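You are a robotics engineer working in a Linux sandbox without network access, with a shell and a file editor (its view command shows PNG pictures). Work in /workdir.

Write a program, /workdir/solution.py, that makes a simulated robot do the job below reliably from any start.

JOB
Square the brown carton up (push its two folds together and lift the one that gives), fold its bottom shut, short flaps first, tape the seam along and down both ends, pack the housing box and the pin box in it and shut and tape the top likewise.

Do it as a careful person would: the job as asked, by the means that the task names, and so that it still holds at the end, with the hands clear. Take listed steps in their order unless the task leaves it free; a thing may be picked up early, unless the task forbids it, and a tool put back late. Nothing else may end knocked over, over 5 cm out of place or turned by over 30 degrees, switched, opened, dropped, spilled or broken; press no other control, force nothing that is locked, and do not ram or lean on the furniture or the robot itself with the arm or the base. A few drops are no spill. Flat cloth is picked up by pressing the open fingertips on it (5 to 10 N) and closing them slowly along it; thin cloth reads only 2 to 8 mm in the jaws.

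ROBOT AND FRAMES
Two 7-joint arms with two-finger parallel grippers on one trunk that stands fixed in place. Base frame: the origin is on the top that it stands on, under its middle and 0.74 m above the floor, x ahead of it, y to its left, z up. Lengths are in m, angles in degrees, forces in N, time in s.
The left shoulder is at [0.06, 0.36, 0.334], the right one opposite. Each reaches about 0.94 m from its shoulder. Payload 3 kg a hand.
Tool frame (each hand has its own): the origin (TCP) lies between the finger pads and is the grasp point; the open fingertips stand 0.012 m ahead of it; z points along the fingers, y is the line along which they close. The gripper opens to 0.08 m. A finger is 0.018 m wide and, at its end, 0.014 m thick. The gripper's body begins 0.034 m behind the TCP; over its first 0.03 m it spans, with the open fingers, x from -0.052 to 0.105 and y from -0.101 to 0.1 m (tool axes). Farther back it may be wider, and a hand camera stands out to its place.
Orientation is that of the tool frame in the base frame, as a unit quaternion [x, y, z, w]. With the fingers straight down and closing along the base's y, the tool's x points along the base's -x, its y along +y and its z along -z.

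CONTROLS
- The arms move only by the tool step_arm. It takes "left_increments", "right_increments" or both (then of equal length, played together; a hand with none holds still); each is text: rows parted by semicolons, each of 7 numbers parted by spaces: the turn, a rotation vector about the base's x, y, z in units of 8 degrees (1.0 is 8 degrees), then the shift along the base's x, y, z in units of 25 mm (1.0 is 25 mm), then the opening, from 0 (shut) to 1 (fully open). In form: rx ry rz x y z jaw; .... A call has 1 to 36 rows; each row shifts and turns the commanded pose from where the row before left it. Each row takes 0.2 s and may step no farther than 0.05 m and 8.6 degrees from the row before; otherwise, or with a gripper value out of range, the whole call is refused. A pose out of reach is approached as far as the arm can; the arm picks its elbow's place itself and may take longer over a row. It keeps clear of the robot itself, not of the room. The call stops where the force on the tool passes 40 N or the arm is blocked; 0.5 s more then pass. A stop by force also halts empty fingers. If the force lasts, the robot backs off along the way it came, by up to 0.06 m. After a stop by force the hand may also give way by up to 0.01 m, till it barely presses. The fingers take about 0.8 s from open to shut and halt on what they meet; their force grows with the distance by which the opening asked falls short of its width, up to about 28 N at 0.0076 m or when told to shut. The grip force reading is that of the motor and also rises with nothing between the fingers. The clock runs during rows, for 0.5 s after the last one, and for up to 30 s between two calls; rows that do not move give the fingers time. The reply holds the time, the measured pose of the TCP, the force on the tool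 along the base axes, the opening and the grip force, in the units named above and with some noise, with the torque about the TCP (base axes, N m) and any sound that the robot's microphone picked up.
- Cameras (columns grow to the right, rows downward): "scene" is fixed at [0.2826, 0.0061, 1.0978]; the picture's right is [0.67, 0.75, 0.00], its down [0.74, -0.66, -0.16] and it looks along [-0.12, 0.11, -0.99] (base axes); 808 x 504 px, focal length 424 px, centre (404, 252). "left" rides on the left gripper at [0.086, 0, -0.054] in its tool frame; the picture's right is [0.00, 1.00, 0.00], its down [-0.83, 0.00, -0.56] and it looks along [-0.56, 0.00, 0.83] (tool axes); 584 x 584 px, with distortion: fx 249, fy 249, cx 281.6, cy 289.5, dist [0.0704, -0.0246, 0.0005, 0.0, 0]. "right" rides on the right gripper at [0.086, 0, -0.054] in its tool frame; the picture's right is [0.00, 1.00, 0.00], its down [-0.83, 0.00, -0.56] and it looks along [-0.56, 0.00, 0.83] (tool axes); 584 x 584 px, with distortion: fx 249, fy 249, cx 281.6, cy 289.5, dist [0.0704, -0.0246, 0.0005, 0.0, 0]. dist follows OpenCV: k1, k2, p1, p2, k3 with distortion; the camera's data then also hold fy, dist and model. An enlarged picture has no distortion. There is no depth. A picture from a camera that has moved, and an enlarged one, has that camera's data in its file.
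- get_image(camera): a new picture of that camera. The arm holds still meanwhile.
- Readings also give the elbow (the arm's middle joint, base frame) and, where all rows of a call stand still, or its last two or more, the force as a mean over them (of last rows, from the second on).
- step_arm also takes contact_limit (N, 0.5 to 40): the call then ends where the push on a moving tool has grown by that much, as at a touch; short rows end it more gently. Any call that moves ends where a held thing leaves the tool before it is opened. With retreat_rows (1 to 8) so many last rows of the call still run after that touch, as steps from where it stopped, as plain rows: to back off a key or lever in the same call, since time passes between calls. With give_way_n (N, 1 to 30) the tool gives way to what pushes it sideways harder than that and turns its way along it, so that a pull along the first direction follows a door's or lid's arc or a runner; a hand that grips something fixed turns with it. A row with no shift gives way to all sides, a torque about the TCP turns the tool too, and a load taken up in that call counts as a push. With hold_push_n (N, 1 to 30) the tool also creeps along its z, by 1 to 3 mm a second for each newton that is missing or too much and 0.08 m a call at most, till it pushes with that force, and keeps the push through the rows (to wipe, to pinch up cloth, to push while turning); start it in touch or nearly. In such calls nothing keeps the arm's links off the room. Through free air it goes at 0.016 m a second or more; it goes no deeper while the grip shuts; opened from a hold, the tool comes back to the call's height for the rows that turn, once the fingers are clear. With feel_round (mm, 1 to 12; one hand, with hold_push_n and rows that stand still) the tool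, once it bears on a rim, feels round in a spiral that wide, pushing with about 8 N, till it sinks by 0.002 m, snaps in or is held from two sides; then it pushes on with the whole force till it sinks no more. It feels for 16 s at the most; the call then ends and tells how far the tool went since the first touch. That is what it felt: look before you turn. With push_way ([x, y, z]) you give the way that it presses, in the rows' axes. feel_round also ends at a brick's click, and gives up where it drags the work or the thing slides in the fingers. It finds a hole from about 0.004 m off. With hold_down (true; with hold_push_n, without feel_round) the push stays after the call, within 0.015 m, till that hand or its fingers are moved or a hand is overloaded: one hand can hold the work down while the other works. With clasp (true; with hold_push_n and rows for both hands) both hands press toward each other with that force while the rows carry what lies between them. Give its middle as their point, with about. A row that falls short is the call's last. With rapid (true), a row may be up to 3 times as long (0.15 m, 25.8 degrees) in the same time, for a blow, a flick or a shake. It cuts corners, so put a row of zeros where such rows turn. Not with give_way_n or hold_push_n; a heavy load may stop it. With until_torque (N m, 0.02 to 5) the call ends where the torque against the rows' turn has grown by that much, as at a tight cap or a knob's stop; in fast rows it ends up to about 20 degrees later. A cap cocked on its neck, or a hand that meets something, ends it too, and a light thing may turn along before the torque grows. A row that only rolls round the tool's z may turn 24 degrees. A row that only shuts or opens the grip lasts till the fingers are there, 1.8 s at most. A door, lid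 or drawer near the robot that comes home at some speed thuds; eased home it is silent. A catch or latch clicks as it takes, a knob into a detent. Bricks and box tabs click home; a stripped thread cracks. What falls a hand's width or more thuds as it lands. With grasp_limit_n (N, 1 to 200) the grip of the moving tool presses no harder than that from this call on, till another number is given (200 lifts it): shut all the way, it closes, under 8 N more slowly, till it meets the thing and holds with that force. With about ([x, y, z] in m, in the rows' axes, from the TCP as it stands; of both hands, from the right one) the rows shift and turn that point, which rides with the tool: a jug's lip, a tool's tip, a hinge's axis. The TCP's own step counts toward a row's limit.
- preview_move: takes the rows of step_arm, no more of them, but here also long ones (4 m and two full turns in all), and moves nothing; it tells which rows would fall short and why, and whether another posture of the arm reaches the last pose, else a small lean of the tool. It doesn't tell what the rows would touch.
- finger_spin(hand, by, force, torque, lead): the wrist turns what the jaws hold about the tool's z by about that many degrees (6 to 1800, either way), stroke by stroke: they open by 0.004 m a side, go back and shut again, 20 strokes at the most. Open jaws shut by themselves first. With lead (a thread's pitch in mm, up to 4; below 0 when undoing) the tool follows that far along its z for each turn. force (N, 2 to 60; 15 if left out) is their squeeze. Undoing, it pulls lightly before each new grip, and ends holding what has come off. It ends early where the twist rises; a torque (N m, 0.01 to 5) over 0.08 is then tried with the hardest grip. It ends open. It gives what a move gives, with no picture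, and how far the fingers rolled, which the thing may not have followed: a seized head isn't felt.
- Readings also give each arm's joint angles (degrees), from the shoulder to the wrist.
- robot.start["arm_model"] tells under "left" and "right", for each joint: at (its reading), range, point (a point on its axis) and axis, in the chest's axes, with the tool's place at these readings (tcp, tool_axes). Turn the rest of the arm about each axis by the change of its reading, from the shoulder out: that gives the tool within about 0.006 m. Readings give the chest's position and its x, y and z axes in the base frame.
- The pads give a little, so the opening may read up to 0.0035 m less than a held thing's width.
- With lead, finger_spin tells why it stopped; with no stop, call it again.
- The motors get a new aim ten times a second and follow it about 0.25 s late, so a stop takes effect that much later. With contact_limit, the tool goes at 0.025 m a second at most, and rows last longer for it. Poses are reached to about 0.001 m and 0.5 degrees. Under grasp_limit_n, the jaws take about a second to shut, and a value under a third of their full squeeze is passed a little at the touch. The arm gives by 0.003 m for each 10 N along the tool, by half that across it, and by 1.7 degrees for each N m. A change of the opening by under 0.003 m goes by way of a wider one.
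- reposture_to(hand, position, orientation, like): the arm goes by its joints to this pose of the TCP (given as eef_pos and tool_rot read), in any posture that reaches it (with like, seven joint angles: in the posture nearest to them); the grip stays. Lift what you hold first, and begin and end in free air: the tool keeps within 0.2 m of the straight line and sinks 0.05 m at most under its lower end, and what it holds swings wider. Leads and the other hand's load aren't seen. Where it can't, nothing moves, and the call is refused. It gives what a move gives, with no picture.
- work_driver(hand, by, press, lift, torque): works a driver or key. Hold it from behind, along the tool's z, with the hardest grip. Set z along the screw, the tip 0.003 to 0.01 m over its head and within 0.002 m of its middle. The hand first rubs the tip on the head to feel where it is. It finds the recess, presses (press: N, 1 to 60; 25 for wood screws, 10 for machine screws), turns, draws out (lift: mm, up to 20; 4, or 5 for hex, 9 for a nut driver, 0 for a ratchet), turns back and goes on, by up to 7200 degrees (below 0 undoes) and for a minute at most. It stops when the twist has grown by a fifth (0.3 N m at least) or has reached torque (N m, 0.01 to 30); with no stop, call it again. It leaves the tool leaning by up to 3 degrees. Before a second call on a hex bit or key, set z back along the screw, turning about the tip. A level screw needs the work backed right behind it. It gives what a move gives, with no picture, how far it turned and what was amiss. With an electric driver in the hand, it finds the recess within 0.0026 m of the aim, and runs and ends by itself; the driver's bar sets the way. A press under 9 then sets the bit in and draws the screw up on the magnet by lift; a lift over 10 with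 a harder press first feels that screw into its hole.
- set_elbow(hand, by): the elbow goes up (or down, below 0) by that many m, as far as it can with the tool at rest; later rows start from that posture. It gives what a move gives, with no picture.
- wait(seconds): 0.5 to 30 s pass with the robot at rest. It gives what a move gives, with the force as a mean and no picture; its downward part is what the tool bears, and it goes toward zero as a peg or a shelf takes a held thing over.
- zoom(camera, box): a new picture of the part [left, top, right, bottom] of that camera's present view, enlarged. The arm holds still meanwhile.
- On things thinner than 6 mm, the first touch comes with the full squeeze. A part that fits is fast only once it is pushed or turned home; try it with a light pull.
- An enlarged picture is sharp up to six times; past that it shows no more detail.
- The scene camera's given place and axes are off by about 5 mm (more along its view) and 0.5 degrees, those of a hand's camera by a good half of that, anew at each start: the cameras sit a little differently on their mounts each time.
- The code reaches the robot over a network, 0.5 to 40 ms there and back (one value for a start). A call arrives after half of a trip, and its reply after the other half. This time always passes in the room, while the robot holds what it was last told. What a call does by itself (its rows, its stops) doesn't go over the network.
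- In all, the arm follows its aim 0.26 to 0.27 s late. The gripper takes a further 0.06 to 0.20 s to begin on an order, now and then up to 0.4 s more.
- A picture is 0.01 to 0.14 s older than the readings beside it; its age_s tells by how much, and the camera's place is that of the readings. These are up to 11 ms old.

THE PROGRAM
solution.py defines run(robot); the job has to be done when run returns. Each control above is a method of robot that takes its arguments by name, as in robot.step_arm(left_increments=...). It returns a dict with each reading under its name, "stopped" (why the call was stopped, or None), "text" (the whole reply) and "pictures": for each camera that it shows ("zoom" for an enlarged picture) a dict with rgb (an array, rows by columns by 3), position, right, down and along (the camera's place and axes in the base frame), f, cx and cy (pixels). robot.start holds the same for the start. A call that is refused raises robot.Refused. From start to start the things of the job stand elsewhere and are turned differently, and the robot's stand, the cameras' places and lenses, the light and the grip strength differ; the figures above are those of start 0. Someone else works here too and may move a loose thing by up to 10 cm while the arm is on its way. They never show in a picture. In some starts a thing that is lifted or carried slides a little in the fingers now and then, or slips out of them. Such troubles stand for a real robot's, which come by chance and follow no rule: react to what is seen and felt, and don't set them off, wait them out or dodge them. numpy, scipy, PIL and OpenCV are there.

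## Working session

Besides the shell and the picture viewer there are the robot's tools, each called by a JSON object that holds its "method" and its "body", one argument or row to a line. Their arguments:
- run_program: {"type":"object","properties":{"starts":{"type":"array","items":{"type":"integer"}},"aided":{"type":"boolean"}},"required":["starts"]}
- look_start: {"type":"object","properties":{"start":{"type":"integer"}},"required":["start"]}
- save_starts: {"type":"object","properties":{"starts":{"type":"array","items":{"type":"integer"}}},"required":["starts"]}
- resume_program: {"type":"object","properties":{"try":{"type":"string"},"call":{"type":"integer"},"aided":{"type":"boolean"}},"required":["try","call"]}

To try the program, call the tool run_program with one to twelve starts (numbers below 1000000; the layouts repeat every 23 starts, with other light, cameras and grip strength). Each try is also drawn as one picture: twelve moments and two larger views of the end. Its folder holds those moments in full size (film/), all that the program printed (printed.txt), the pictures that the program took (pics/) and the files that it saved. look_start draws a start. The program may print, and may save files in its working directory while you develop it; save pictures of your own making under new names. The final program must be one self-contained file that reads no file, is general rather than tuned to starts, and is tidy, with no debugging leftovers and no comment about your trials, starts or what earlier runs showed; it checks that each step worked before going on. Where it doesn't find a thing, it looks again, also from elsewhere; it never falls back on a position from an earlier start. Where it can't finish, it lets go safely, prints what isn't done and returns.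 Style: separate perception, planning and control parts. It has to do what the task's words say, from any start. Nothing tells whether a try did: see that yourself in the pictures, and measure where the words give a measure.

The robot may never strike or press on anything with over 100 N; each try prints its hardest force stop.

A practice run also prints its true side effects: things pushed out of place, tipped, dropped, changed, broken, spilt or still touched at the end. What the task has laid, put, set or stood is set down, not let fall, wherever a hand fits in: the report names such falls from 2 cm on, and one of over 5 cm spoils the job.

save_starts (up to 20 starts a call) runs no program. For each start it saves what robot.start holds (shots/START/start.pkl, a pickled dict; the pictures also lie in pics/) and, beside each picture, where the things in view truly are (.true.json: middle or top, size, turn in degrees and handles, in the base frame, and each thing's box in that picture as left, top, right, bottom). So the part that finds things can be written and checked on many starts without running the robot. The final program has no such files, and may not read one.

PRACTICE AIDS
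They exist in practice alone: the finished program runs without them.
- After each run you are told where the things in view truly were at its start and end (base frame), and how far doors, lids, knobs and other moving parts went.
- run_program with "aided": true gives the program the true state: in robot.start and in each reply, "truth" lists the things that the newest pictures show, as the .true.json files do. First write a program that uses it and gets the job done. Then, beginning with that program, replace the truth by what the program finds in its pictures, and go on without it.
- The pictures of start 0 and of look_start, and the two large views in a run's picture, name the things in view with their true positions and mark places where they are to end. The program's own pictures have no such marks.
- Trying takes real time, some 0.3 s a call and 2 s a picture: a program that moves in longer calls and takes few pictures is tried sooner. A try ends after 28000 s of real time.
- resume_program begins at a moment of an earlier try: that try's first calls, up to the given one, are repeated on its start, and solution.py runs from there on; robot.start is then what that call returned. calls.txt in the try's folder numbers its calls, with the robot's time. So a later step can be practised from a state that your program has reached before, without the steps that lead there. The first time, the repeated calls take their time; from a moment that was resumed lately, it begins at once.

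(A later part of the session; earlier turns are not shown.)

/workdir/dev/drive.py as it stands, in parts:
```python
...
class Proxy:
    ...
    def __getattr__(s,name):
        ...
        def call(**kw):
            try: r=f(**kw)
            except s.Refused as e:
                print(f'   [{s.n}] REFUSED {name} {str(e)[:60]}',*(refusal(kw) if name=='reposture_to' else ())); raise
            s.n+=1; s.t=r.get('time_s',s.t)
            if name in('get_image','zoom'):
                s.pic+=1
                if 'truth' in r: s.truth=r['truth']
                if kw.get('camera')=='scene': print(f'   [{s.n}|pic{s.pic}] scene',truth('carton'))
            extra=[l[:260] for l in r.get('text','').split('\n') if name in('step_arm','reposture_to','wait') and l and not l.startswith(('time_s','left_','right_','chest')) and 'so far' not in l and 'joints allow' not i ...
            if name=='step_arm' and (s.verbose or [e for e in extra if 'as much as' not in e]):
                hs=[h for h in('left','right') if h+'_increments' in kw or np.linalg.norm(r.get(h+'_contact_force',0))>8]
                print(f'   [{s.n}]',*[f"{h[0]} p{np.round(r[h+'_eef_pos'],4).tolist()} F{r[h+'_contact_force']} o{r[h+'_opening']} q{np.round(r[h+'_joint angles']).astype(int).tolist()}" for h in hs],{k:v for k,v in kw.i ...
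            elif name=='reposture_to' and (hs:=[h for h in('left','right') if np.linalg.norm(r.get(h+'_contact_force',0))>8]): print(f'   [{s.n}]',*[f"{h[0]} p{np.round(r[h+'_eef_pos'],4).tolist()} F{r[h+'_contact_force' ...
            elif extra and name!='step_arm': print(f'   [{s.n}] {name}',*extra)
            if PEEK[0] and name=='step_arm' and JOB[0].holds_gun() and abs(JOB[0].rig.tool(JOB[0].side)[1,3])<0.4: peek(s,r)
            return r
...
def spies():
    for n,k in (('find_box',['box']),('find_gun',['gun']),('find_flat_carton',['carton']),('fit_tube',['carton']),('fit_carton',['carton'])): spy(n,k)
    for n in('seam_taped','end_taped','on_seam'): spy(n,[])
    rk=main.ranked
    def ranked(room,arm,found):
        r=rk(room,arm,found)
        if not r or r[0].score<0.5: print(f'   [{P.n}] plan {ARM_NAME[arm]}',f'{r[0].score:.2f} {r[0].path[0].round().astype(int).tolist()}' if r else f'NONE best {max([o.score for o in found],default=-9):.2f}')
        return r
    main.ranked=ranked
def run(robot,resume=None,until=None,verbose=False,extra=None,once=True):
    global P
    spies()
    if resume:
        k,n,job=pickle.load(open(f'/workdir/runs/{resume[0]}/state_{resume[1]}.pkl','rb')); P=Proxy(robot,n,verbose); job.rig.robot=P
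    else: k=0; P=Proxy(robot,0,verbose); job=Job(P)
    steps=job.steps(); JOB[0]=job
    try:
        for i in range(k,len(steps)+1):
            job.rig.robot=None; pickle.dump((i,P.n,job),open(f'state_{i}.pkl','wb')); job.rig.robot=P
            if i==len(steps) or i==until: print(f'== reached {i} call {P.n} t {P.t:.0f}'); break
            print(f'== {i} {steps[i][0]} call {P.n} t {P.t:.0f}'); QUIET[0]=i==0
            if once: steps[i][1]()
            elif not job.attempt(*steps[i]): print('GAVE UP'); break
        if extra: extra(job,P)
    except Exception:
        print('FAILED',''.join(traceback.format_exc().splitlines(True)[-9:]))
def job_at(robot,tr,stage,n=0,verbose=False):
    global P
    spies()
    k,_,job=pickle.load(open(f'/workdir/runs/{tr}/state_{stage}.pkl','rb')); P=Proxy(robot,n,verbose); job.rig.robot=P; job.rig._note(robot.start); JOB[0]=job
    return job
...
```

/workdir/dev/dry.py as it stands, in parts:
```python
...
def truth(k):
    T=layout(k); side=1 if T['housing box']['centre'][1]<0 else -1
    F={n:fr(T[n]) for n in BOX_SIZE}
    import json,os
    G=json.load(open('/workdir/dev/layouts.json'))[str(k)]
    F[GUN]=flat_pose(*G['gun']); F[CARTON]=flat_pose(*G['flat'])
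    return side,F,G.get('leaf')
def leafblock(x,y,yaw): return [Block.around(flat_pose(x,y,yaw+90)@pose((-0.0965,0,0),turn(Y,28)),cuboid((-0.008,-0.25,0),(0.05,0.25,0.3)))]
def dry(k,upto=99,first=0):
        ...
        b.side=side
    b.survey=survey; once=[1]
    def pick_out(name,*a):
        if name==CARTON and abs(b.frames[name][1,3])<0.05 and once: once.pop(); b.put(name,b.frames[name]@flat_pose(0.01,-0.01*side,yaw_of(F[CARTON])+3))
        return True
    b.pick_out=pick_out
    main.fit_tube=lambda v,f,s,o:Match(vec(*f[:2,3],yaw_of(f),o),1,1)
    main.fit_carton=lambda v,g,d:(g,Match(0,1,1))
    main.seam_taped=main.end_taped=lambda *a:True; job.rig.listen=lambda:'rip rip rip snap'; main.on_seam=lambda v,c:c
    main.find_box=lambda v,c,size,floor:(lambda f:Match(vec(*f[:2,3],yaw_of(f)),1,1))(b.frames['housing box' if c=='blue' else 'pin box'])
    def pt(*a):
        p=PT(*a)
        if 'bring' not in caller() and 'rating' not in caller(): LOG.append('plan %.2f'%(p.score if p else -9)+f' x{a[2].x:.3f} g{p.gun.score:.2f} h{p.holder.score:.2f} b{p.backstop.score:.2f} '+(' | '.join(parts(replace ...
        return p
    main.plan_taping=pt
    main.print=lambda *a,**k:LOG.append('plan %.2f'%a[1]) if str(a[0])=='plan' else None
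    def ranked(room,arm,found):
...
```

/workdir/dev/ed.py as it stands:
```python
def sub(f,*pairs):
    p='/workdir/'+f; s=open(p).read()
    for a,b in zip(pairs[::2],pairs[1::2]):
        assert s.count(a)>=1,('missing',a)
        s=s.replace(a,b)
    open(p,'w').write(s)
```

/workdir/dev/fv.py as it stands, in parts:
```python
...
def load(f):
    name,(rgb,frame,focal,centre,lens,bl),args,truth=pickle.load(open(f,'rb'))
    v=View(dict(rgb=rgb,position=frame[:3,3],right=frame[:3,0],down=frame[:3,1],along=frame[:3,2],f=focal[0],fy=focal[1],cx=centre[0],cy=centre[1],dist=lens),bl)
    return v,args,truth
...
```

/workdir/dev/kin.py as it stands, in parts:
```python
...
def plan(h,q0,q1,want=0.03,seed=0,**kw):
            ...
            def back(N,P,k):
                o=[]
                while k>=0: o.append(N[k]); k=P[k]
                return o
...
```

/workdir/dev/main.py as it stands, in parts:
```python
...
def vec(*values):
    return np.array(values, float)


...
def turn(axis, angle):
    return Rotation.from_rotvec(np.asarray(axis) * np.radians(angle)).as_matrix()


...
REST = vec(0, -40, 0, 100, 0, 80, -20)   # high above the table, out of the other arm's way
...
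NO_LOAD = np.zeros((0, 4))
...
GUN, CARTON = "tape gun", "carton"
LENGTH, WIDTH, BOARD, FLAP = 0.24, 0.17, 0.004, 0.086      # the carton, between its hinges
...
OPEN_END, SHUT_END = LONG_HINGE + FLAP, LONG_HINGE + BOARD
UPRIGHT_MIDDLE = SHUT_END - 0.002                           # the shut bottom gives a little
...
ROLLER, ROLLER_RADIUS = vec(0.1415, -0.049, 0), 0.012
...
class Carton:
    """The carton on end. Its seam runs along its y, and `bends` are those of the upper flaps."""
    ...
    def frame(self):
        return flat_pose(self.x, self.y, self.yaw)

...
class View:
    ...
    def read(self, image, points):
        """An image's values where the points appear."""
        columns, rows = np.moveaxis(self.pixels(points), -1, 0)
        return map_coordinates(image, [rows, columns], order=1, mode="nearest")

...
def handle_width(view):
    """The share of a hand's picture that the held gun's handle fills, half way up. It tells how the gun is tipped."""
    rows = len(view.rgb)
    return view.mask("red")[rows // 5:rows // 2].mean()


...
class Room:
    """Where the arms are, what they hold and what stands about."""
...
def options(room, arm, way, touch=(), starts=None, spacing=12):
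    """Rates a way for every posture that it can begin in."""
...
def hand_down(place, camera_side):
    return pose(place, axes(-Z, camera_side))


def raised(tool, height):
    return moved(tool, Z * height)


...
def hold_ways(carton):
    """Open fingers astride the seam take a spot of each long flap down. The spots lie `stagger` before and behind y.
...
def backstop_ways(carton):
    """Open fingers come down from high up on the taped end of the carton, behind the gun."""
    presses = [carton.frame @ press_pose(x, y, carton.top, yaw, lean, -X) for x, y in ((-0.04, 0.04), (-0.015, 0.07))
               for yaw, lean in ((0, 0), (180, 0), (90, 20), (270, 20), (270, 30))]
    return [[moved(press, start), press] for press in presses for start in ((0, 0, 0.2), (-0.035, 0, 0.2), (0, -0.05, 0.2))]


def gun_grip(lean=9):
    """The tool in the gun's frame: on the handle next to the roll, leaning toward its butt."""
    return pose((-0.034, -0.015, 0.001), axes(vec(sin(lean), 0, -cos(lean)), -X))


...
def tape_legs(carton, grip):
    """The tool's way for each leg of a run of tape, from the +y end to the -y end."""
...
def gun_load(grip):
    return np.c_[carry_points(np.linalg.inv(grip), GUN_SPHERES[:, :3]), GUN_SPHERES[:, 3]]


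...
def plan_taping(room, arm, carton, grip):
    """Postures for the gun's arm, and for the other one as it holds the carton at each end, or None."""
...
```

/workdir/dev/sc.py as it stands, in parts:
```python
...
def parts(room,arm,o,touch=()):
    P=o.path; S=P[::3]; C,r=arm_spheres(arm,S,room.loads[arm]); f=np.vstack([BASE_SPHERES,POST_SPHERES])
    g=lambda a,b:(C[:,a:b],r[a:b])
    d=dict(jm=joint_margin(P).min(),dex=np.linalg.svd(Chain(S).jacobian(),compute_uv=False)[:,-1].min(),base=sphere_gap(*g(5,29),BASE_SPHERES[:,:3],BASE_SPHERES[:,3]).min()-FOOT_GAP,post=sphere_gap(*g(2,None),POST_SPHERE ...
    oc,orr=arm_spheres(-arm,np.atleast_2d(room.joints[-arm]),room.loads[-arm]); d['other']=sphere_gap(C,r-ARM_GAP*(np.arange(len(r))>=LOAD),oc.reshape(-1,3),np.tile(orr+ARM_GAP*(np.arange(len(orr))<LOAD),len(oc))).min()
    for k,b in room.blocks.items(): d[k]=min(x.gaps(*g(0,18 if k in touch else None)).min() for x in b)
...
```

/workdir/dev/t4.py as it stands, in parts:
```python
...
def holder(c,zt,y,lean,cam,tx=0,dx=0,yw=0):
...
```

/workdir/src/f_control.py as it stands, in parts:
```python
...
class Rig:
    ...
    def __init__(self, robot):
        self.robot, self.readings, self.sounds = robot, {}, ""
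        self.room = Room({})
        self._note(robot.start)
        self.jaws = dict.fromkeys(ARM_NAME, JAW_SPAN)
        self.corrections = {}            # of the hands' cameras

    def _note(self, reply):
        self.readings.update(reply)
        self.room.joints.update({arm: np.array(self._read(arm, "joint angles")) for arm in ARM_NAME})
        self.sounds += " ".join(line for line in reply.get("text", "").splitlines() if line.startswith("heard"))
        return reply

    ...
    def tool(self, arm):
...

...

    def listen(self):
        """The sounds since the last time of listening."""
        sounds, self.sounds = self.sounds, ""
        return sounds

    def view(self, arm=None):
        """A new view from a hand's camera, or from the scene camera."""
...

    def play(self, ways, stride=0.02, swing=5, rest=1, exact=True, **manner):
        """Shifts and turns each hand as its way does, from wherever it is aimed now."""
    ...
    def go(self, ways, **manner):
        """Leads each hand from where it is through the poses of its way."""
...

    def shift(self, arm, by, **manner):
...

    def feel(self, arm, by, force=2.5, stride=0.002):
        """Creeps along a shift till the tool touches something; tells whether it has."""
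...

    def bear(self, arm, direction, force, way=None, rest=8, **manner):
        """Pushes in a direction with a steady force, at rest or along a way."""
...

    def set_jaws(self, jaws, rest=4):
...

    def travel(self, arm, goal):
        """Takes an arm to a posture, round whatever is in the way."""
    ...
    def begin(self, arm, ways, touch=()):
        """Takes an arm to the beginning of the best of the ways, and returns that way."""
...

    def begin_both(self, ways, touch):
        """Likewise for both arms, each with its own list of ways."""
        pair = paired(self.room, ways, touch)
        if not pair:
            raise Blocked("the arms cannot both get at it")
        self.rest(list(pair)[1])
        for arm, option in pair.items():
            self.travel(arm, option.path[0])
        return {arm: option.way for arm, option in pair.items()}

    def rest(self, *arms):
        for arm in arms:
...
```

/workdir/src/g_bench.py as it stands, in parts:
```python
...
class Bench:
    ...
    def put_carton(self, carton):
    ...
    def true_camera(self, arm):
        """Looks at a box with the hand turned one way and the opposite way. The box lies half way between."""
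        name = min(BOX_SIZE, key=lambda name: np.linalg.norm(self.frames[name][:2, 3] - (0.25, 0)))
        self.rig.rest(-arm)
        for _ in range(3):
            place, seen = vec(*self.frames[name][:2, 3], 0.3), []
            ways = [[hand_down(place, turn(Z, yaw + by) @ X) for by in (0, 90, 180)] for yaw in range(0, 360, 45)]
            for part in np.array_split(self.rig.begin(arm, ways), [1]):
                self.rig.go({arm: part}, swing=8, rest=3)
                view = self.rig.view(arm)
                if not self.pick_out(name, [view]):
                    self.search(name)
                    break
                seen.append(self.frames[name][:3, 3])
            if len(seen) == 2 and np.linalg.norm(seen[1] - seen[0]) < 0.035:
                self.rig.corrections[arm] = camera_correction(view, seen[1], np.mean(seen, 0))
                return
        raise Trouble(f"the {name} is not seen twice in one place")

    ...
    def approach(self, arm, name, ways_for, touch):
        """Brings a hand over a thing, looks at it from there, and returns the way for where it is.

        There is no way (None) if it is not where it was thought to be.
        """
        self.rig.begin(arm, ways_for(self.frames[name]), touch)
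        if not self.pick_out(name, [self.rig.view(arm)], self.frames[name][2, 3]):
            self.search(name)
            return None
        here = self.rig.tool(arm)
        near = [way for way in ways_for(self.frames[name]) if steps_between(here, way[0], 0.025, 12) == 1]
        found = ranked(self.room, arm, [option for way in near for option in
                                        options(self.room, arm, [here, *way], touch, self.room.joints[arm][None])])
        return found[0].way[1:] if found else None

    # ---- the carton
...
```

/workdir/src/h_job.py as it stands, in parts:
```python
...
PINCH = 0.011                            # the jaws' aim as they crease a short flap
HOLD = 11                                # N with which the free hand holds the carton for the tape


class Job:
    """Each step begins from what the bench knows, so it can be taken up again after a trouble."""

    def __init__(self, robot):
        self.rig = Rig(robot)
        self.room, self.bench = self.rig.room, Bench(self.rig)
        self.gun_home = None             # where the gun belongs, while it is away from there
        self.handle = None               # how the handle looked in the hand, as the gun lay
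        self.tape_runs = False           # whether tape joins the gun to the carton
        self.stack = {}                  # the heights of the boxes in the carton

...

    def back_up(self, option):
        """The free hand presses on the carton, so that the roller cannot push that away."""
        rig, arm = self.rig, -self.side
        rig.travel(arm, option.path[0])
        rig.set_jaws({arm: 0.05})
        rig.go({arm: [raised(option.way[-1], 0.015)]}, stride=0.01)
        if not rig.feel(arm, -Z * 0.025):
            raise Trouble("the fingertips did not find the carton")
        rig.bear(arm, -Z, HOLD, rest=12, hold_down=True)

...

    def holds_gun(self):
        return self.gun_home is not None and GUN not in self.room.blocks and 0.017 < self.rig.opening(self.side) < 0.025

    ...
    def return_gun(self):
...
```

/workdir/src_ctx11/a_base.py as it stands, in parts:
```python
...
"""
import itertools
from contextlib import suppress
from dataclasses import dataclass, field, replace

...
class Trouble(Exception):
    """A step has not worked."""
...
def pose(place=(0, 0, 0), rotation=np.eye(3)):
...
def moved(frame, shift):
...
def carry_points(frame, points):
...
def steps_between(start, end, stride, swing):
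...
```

```bash
cd /workdir/dev; cat > e1.py <<'E'
from ed import sub
sub('src/f_control.py','self.robot, self.readings, self.sounds = robot, {}, ""','self.robot, self.readings, self.sounds = robot, {}, []',
'''        self.sounds += " ".join(line for line in reply.get("text", "").splitlines() if line.startswith("heard"))
''','''        for line in reply.get("text", "").splitlines():
            if line.startswith("heard"):
                self.sounds += re.findall("rip|snap", line)
''','''    def listen(self):
        """The sounds since the last time of listening."""
        sounds, self.sounds = self.sounds, ""
        return sounds

''','',
'''    def begin_both(''','''    def onward(self, arm, ways, touch):
        """The best of the ways for an arm to go on from where it is, or None."""
        here, starts = self.tool(arm), self.room.joints[arm][None]
        found = ranked(self.room, arm, [option for way in ways for option in options(self.room, arm, [here, *way], touch, starts)])
        return found[0].way[1:] if found else None

    def begin_both(''')
sub('src/a_base.py','import itertools\n','import itertools\nimport re\n')
sub('src/g_bench.py','''        near = [way for way in ways_for(self.frames[name]) if steps_between(here, way[0], 0.025, 12) == 1]
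        found = ranked(self.room, arm, [option for way in near for option in
                                        options(self.room, arm, [here, *way], touch, self.room.joints[arm][None])])
        return found[0].way[1:] if found else None
''','''        return self.rig.onward(arm, [way for way in ways_for(self.frames[name]) if steps_between(here, way[0], 0.025, 12) == 1], touch)
''')
s=open('/workdir/src/h_job.py').read()
a=s.index('    def back_up(self'); b=s.index('    def holds_gun')
s=s[:a]+'''    def back_up(self, way):
        """The free hand presses on the shut carton, so that the gun cannot take that along."""
        rig, arm = self.rig, -self.side
        rig.set_jaws({arm: 0.05})
        rig.go({arm: [raised(way[-1], 0.015)]}, stride=0.01)
        if not rig.feel(arm, -Z * 0.025):
            raise Trouble("the fingertips did not find the carton")
        rig.bear(arm, -Z, HOLD, rest=12, hold_down=True)

    def release(self, way):
        self.rig.go({-self.side: [raised(way[-1], 0.012), way[0]]}, stride=0.008, exact=False)
        self.rig.rest(-self.side)

    def run_tape(self, plan):
        """Rolls the gun up one end, along the seam and down the other end, and tips it to cut."""
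        rig, arm = self.rig, self.side
        legs, along = tape_legs(self.carton, gun_grip()), self.carton.frame[:3, 1]

        def roll(leg, direction, force, **manner):
            rig.bear(arm, direction, force, rest=12)
            rig.bear(arm, direction, force, legs[leg], **{"rest": 1, "stride": 0.003, "swing": 2, **manner})

        def roll_on_wall(leg, direction):
            if not rig.feel(arm, direction * 0.025, force=3):
                raise Trouble("the roller found no wall")
            roll(leg, direction, 7.5)

        @contextmanager
        def unrolling(rips):
            before = len(rig.sounds)
            yield
            if len(rig.sounds) < before + rips or "snap" in rig.sounds[before:]:
                raise Trouble("the tape does not come off the roll as it should")

        rig.travel(arm, plan.gun.path[0])
        rig.go({arm: legs["near"]}, stride=0.005)
        if abs(handle_width(rig.view(arm)) / self.handle - 1) > 0.15:
            raise Trouble("the tape gun has tipped in the fingers")
        with unrolling(2):
            roll_on_wall("up", -along)
        with unrolling(1):
            rig.play({arm: legs["over"]}, stride=0.003)
            roll("lock", -Z, 9)
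        self.bench.put_carton(self.carton.shut)
        self.release(plan.holder.way)
        with unrolling(6):
            roll("along", -Z, 9, stride=0.004)
        rig.travel(-arm, plan.backstop.path[0])
        self.back_up(plan.backstop.way)
        roll("end", -Z, 9)
        rig.play({arm: legs["round"]}, stride=0.003)
        roll_on_wall("down", along)
        roll("cut", along, 7.5, rest=6, swing=1.5)
        if self.tape_runs():
            raise Trouble("the tape was not cut")
        rig.play({arm: legs["away"]}, stride=0.005)
        with suppress(Blocked):
            self.release(plan.backstop.way)

    def tape_runs(self):
        """Whether tape joins the gun to the carton: it rips as it comes off the roll, and snaps as it parts."""
        return self.rig.sounds[-1:] == ["rip"]

    def break_off(self):
        """Draws the gun away till its tape parts, while the free hand holds the carton, and puts it back."""
        rig, arm, carton = self.rig, self.side, self.carton
        roller = carry_points(np.linalg.inv(carton.frame) @ rig.tool(arm) @ np.linalg.inv(gun_grip()), ROLLER)
        outward = np.sign(roller[1]) * Y
        if np.all(np.abs(roller) < (WIDTH / 2, LENGTH / 2 + 0.05, carton.top + 0.04)):
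            rig.shift(arm, outward * 0.012 + Z * 0.012, stride=0.004, exact=False)
        if self.tape_runs():
            with suppress(Trouble):
                if rig.tool(-arm)[2, 3] > carton.top + 0.04:
                    self.back_up(rig.begin(-arm, backstop_ways(carton) + hold_ways(carton), (CARTON,)))
                rig.bear(-arm, -Z, HOLD, hold_down=True)
            pulls = [[moved(rig.tool(arm), TEAR * pull / np.linalg.norm(pull))] for pull in (Z + X, Z, Z + outward, Z + X + outward)]
            rig.go({arm: rig.onward(arm, pulls, (CARTON,)) or pulls[0]}, stride=0.005, exact=False)
        if rig.tool(-arm)[2, 3] < carton.top + 0.06:
            rig.shift(-arm, Z * 0.07, stride=0.006, exact=False)
        rig.rest(-arm)
        self.return_gun()

'''+s[b:]
s=s.replace('''        self.tape_runs = False           # whether tape joins the gun to the carton
''','').replace('''

class Job''','''TEAR = 0.17                              # tape that is drawn out this far parts


class Job''',1).replace('for the tape\n\nTEAR','for the tape\nTEAR').replace('for the tapeTEAR','for the tape\nTEAR')
open('/workdir/src/h_job.py','w').write(s)
sub('src/a_base.py','import suppress','import contextmanager, suppress')
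sub('dev/dry.py',"job.rig.listen=lambda:'rip rip rip snap'; main.on_seam=lambda v,c:c","main.handle_width=lambda v:1; main.camera_correction=lambda *a:pose(); job.tape_runs=lambda:False",
"        pass\n","        s.sounds+=['rip']*3\n")
sub('dev/drive.py',"for n in('seam_taped','end_taped','on_seam')","for n in('seam_taped','end_taped','handle_width')",
"o{r[h+'_opening']} q","o{r[h+'_opening']}{' g%.0f'%r[h+'_grasp_force'] if r[h+'_grasp_force']>15 else ''} q",
"pickle.load(open(f'/workdir/runs/{resume[0]}/state_{resume[1]}.pkl','rb')); P=Proxy(robot,n,verbose); job.rig.robot=P","pickle.load(open(f'/workdir/runs/{resume[0]}/state_{resume[1]}.pkl','rb')); P=Proxy(robot,n,verbose); job.rig.robot=P; patch(job)",
"def job_at(","def patch(job):\n    job.rig.sounds=[]; job.rig.__dict__.setdefault('corrections',{})\ndef job_at(",
"job.rig.robot=P; job.rig._note","job.rig.robot=P; patch(job); job.rig._note")
E
python3 e1.py; sed -n 1,14p ../src/h_job.py; sh d2.sh 1,4 15,13
```

```text
# ======================================================================================
# The job: its steps
# ======================================================================================

WORK_X = 0.2                             # the carton is worked on here, between the arms and clear of the post
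ASIDE = {"housing box": (0.25, 0.268), "pin box": (0.265, 0.367)}      # on the side away from the gun
OVERBEND = 136                           # the walls keep square once they have been this far
PINCH = 0.011                            # the jaws' aim as they crease a short flap
HOLD = 11                                # N with which the free hand holds the carton for the tape
TEAR = 0.17                              # tape that is drawn out this far parts


class Job:
    """Each step begins from what the bench knows, so it can be taken up again after a trouble."""
== 1 side 1 35s
   plan 0.58 x0.186 g0.55 h1.00 b0.69 
   tape/taped 0.12 jm:18.000 dex:0.138 other:0.004
   pack_boxes/carry_box/reach_box 0.29 jm:13.415 dex:0.080 other:0.009 housing box:0.032 pin box:-0.008 carton:0.012
   pack_boxes/carry_box/reach_box/onward 0.29 jm:13.415 dex:0.077 other:0.009 pin box:-0.000 carton:0.012
   plan 0.68 x0.186 g0.67 h1.00 b0.64 
== 4 side -1 37s
   park_boxes/carry_box/reach_box 0.28 jm:11.800 dex:0.085 base:0.009 other:0.013 pin box:-0.008
   park_boxes/carry_box/reach_box/onward 0.28 jm:11.800 dex:0.085 base:0.008 other:0.010 pin box:-0.000
   square_up/draw_flat_carton/align_flat_carton/begin_both/paired 0.20 jm:3.261 dex:0.058 post:0.025 other:-0.039
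   plan 0.66 x0.200 g0.62 h0.75 b1.00 
   pack_boxes/carry_box/reach_box 0.29 jm:13.415 dex:0.080 other:0.009 housing box:0.032 pin box:-0.008 carton:0.012
   pack_boxes/carry_box/reach_box/onward 0.29 jm:13.415 dex:0.077 other:0.009 pin box:-0.000 carton:0.012
   plan 0.58 x0.186 g0.66 h0.55 b0.78 
== 15 side -1 0s
   survey/true_camera none
   FAIL 0 look the table over: the left arm cannot get at it
Traceback (most recent call last):
  File "/workdir/dev/dry.py", line 80, in <module>
    for k in sys.argv[1].split(','): dry(int(k),int(sys.argv[2]) if len(sys.argv)>2 else 99)
                                     ~~~^^^^^^^^^^^^^^^^^^^^^^^^^^^^^^^^^^^^^^^^^^^^^^^^^^^^
  File "/workdir/dev/dry.py", line 74, in dry
    try: step()
         ~~~~^^
  File "/workdir/dev/main.py", line 1786, in tape
    plan = plan_taping(self.room, self.side, self.carton, gun_grip())
  File "/workdir/dev/dry.py", line 61, in pt
    if 'bring' not in caller() and 'rating' not in caller(): LOG.append('plan %.2f'%(p.score if p else -9)+f' x{a[2].x:.3f} g{p.gun.score:.2f} h{p.holder.score:.2f} b{p.backstop.score:.2f} '+(' | '.join(parts(replace(a[0],loads={a[1]:gun_load(a[3]),-a[1]:NO_LOAD}),m,o,(CARTON,)) for m,o in((a[1],p.gun),(-a[1],p.holder),(-a[1],p.backstop))) if p.score<0.45 else ''))
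                                                                                                                              ^^^^^
AttributeError: 'NoneType' object has no attribute 'gun'
```

```bash
cd /workdir/dev; cat > e1.py <<'E'
from ed import sub
sub('src/g_bench.py','''            place, seen = vec(*self.frames[name][:2, 3], 0.3), []
            ways = [[hand_down(place, turn(Z, yaw + by) @ X) for by in (0, 90, 180)] for yaw in range(0, 360, 45)]
''','''            box, seen = self.frames[name][:3, 3], []
            places = [box + part * (vec(0.3, 0, 0) - box) for part in (0.3, 0.6)]
            ways = [[hand_down(place + Z * 0.3, turn(Z, yaw + by) @ (place - box)) for by in (-90, 0, 90)][::order]
                    for place in places for yaw in (0, 180) for order in (1, -1)]
''')
E
python3 e1.py; python3 build.py; cat > t.py <<'E'
from sc import *
from dry import truth,leafblock
from multiprocessing import Pool
def f(a):
    k,mid,x,y=a; side,F,lf=truth(k); room=Room({1:REST,-1:REST}); room.blocks['leaflet']=leafblock(*lf)
    c=Carton(x,y,-3,mid,0,{'+y':95,'-y':95,'+x':46,'-x':46})
    p=plan_taping(room,side,c,gun_grip())
    if not p: return a,None
    return a,f'g{p.gun.score:.2f} h{p.holder.score:.2f} b{p.backstop.score:.2f} '+parts(replace(room,loads={side:gun_load(gun_grip()),-side:NO_LOAD}),side,p.gun,(CARTON,))
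with Pool(2) as P:
  for r in P.imap(f,[(k,m,x,y) for k in (13,11) for m in (OPEN_END,UPRIGHT_MIDDLE) for x in (0.172,0.18,0.186) for y in (-0.024,-0.04)]): print(*r)
E
python3 t.py
```

```text
(13, 0.1365, 0.172, -0.024) g0.48 h0.57 b1.00 jm:15.268 dex:0.091 self:0.015
(13, 0.1365, 0.172, -0.04) g0.61 h0.45 b1.00 jm:15.035 dex:0.100 base:0.031 self:0.019
(13, 0.1365, 0.18, -0.024) g0.69 h0.44 b1.00 jm:16.692 dex:0.089 self:0.021
(13, 0.1365, 0.18, -0.04) g0.74 h0.54 b1.00 jm:16.498 dex:0.097 self:0.023
(13, 0.1365, 0.186, -0.024) g0.57 h0.61 b1.00 jm:16.500 dex:0.086 self:0.018 leaflet:0.034
(13, 0.1365, 0.186, -0.04) g0.79 h0.57 b1.00 jm:17.607 dex:0.095 self:0.024 leaflet:0.033
(13, 0.052500000000000005, 0.172, -0.024) g0.29 h0.51 b0.62 jm:14.534 dex:0.084 base:0.012 self:0.011 leaflet:0.007
(13, 0.052500000000000005, 0.172, -0.04) g0.26 h0.54 b0.58 jm:14.328 dex:0.093 base:0.007 self:0.012 leaflet:0.006
(13, 0.052500000000000005, 0.18, -0.024) g0.05 h0.48 b0.66 jm:15.993 dex:0.081 base:0.019 self:0.009 leaflet:0.000
(13, 0.052500000000000005, 0.18, -0.04) g0.03 h0.57 b0.72 jm:15.821 dex:0.089 base:0.014 self:0.001 leaflet:-0.001
(13, 0.052500000000000005, 0.186, -0.024) None
(13, 0.052500000000000005, 0.186, -0.04) None
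(11, 0.1365, 0.172, -0.024) g0.48 h0.57 b1.00 jm:15.268 dex:0.091 self:0.015
(11, 0.1365, 0.172, -0.04) g0.61 h0.45 b1.00 jm:15.035 dex:0.100 base:0.031 self:0.019 leaflet:0.034
(11, 0.1365, 0.18, -0.024) g0.69 h0.44 b1.00 jm:16.692 dex:0.089 self:0.021
(11, 0.1365, 0.18, -0.04) g0.74 h0.54 b1.00 jm:16.498 dex:0.097 self:0.023 leaflet:0.029
(11, 0.1365, 0.186, -0.024) g0.57 h0.61 b1.00 jm:16.500 dex:0.086 self:0.018
(11, 0.1365, 0.186, -0.04) g0.79 h0.57 b1.00 jm:17.607 dex:0.095 self:0.024 leaflet:0.026
(11, 0.052500000000000005, 0.172, -0.024) g0.49 h0.51 b0.62 jm:14.482 dex:0.084 base:0.012 self:0.020 leaflet:0.024
(11, 0.052500000000000005, 0.172, -0.04) g0.29 h0.54 b0.58 jm:14.285 dex:0.094 base:0.007 self:0.020 leaflet:0.014
(11, 0.052500000000000005, 0.18, -0.024) g0.55 h0.48 b0.66 jm:15.947 dex:0.081 base:0.019 self:0.018 leaflet:0.017
(11, 0.052500000000000005, 0.18, -0.04) g0.40 h0.57 b0.72 jm:15.751 dex:0.090 base:0.014 self:0.019 leaflet:0.012
(11, 0.052500000000000005, 0.186, -0.024) g0.37 h0.44 b0.68 jm:17.012 dex:0.079 base:0.024 self:0.022 leaflet:0.011
(11, 0.052500000000000005, 0.186, -0.04) g0.27 h0.55 b0.78 jm:16.866 dex:0.088 base:0.019 self:0.011 leaflet:0.008
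```

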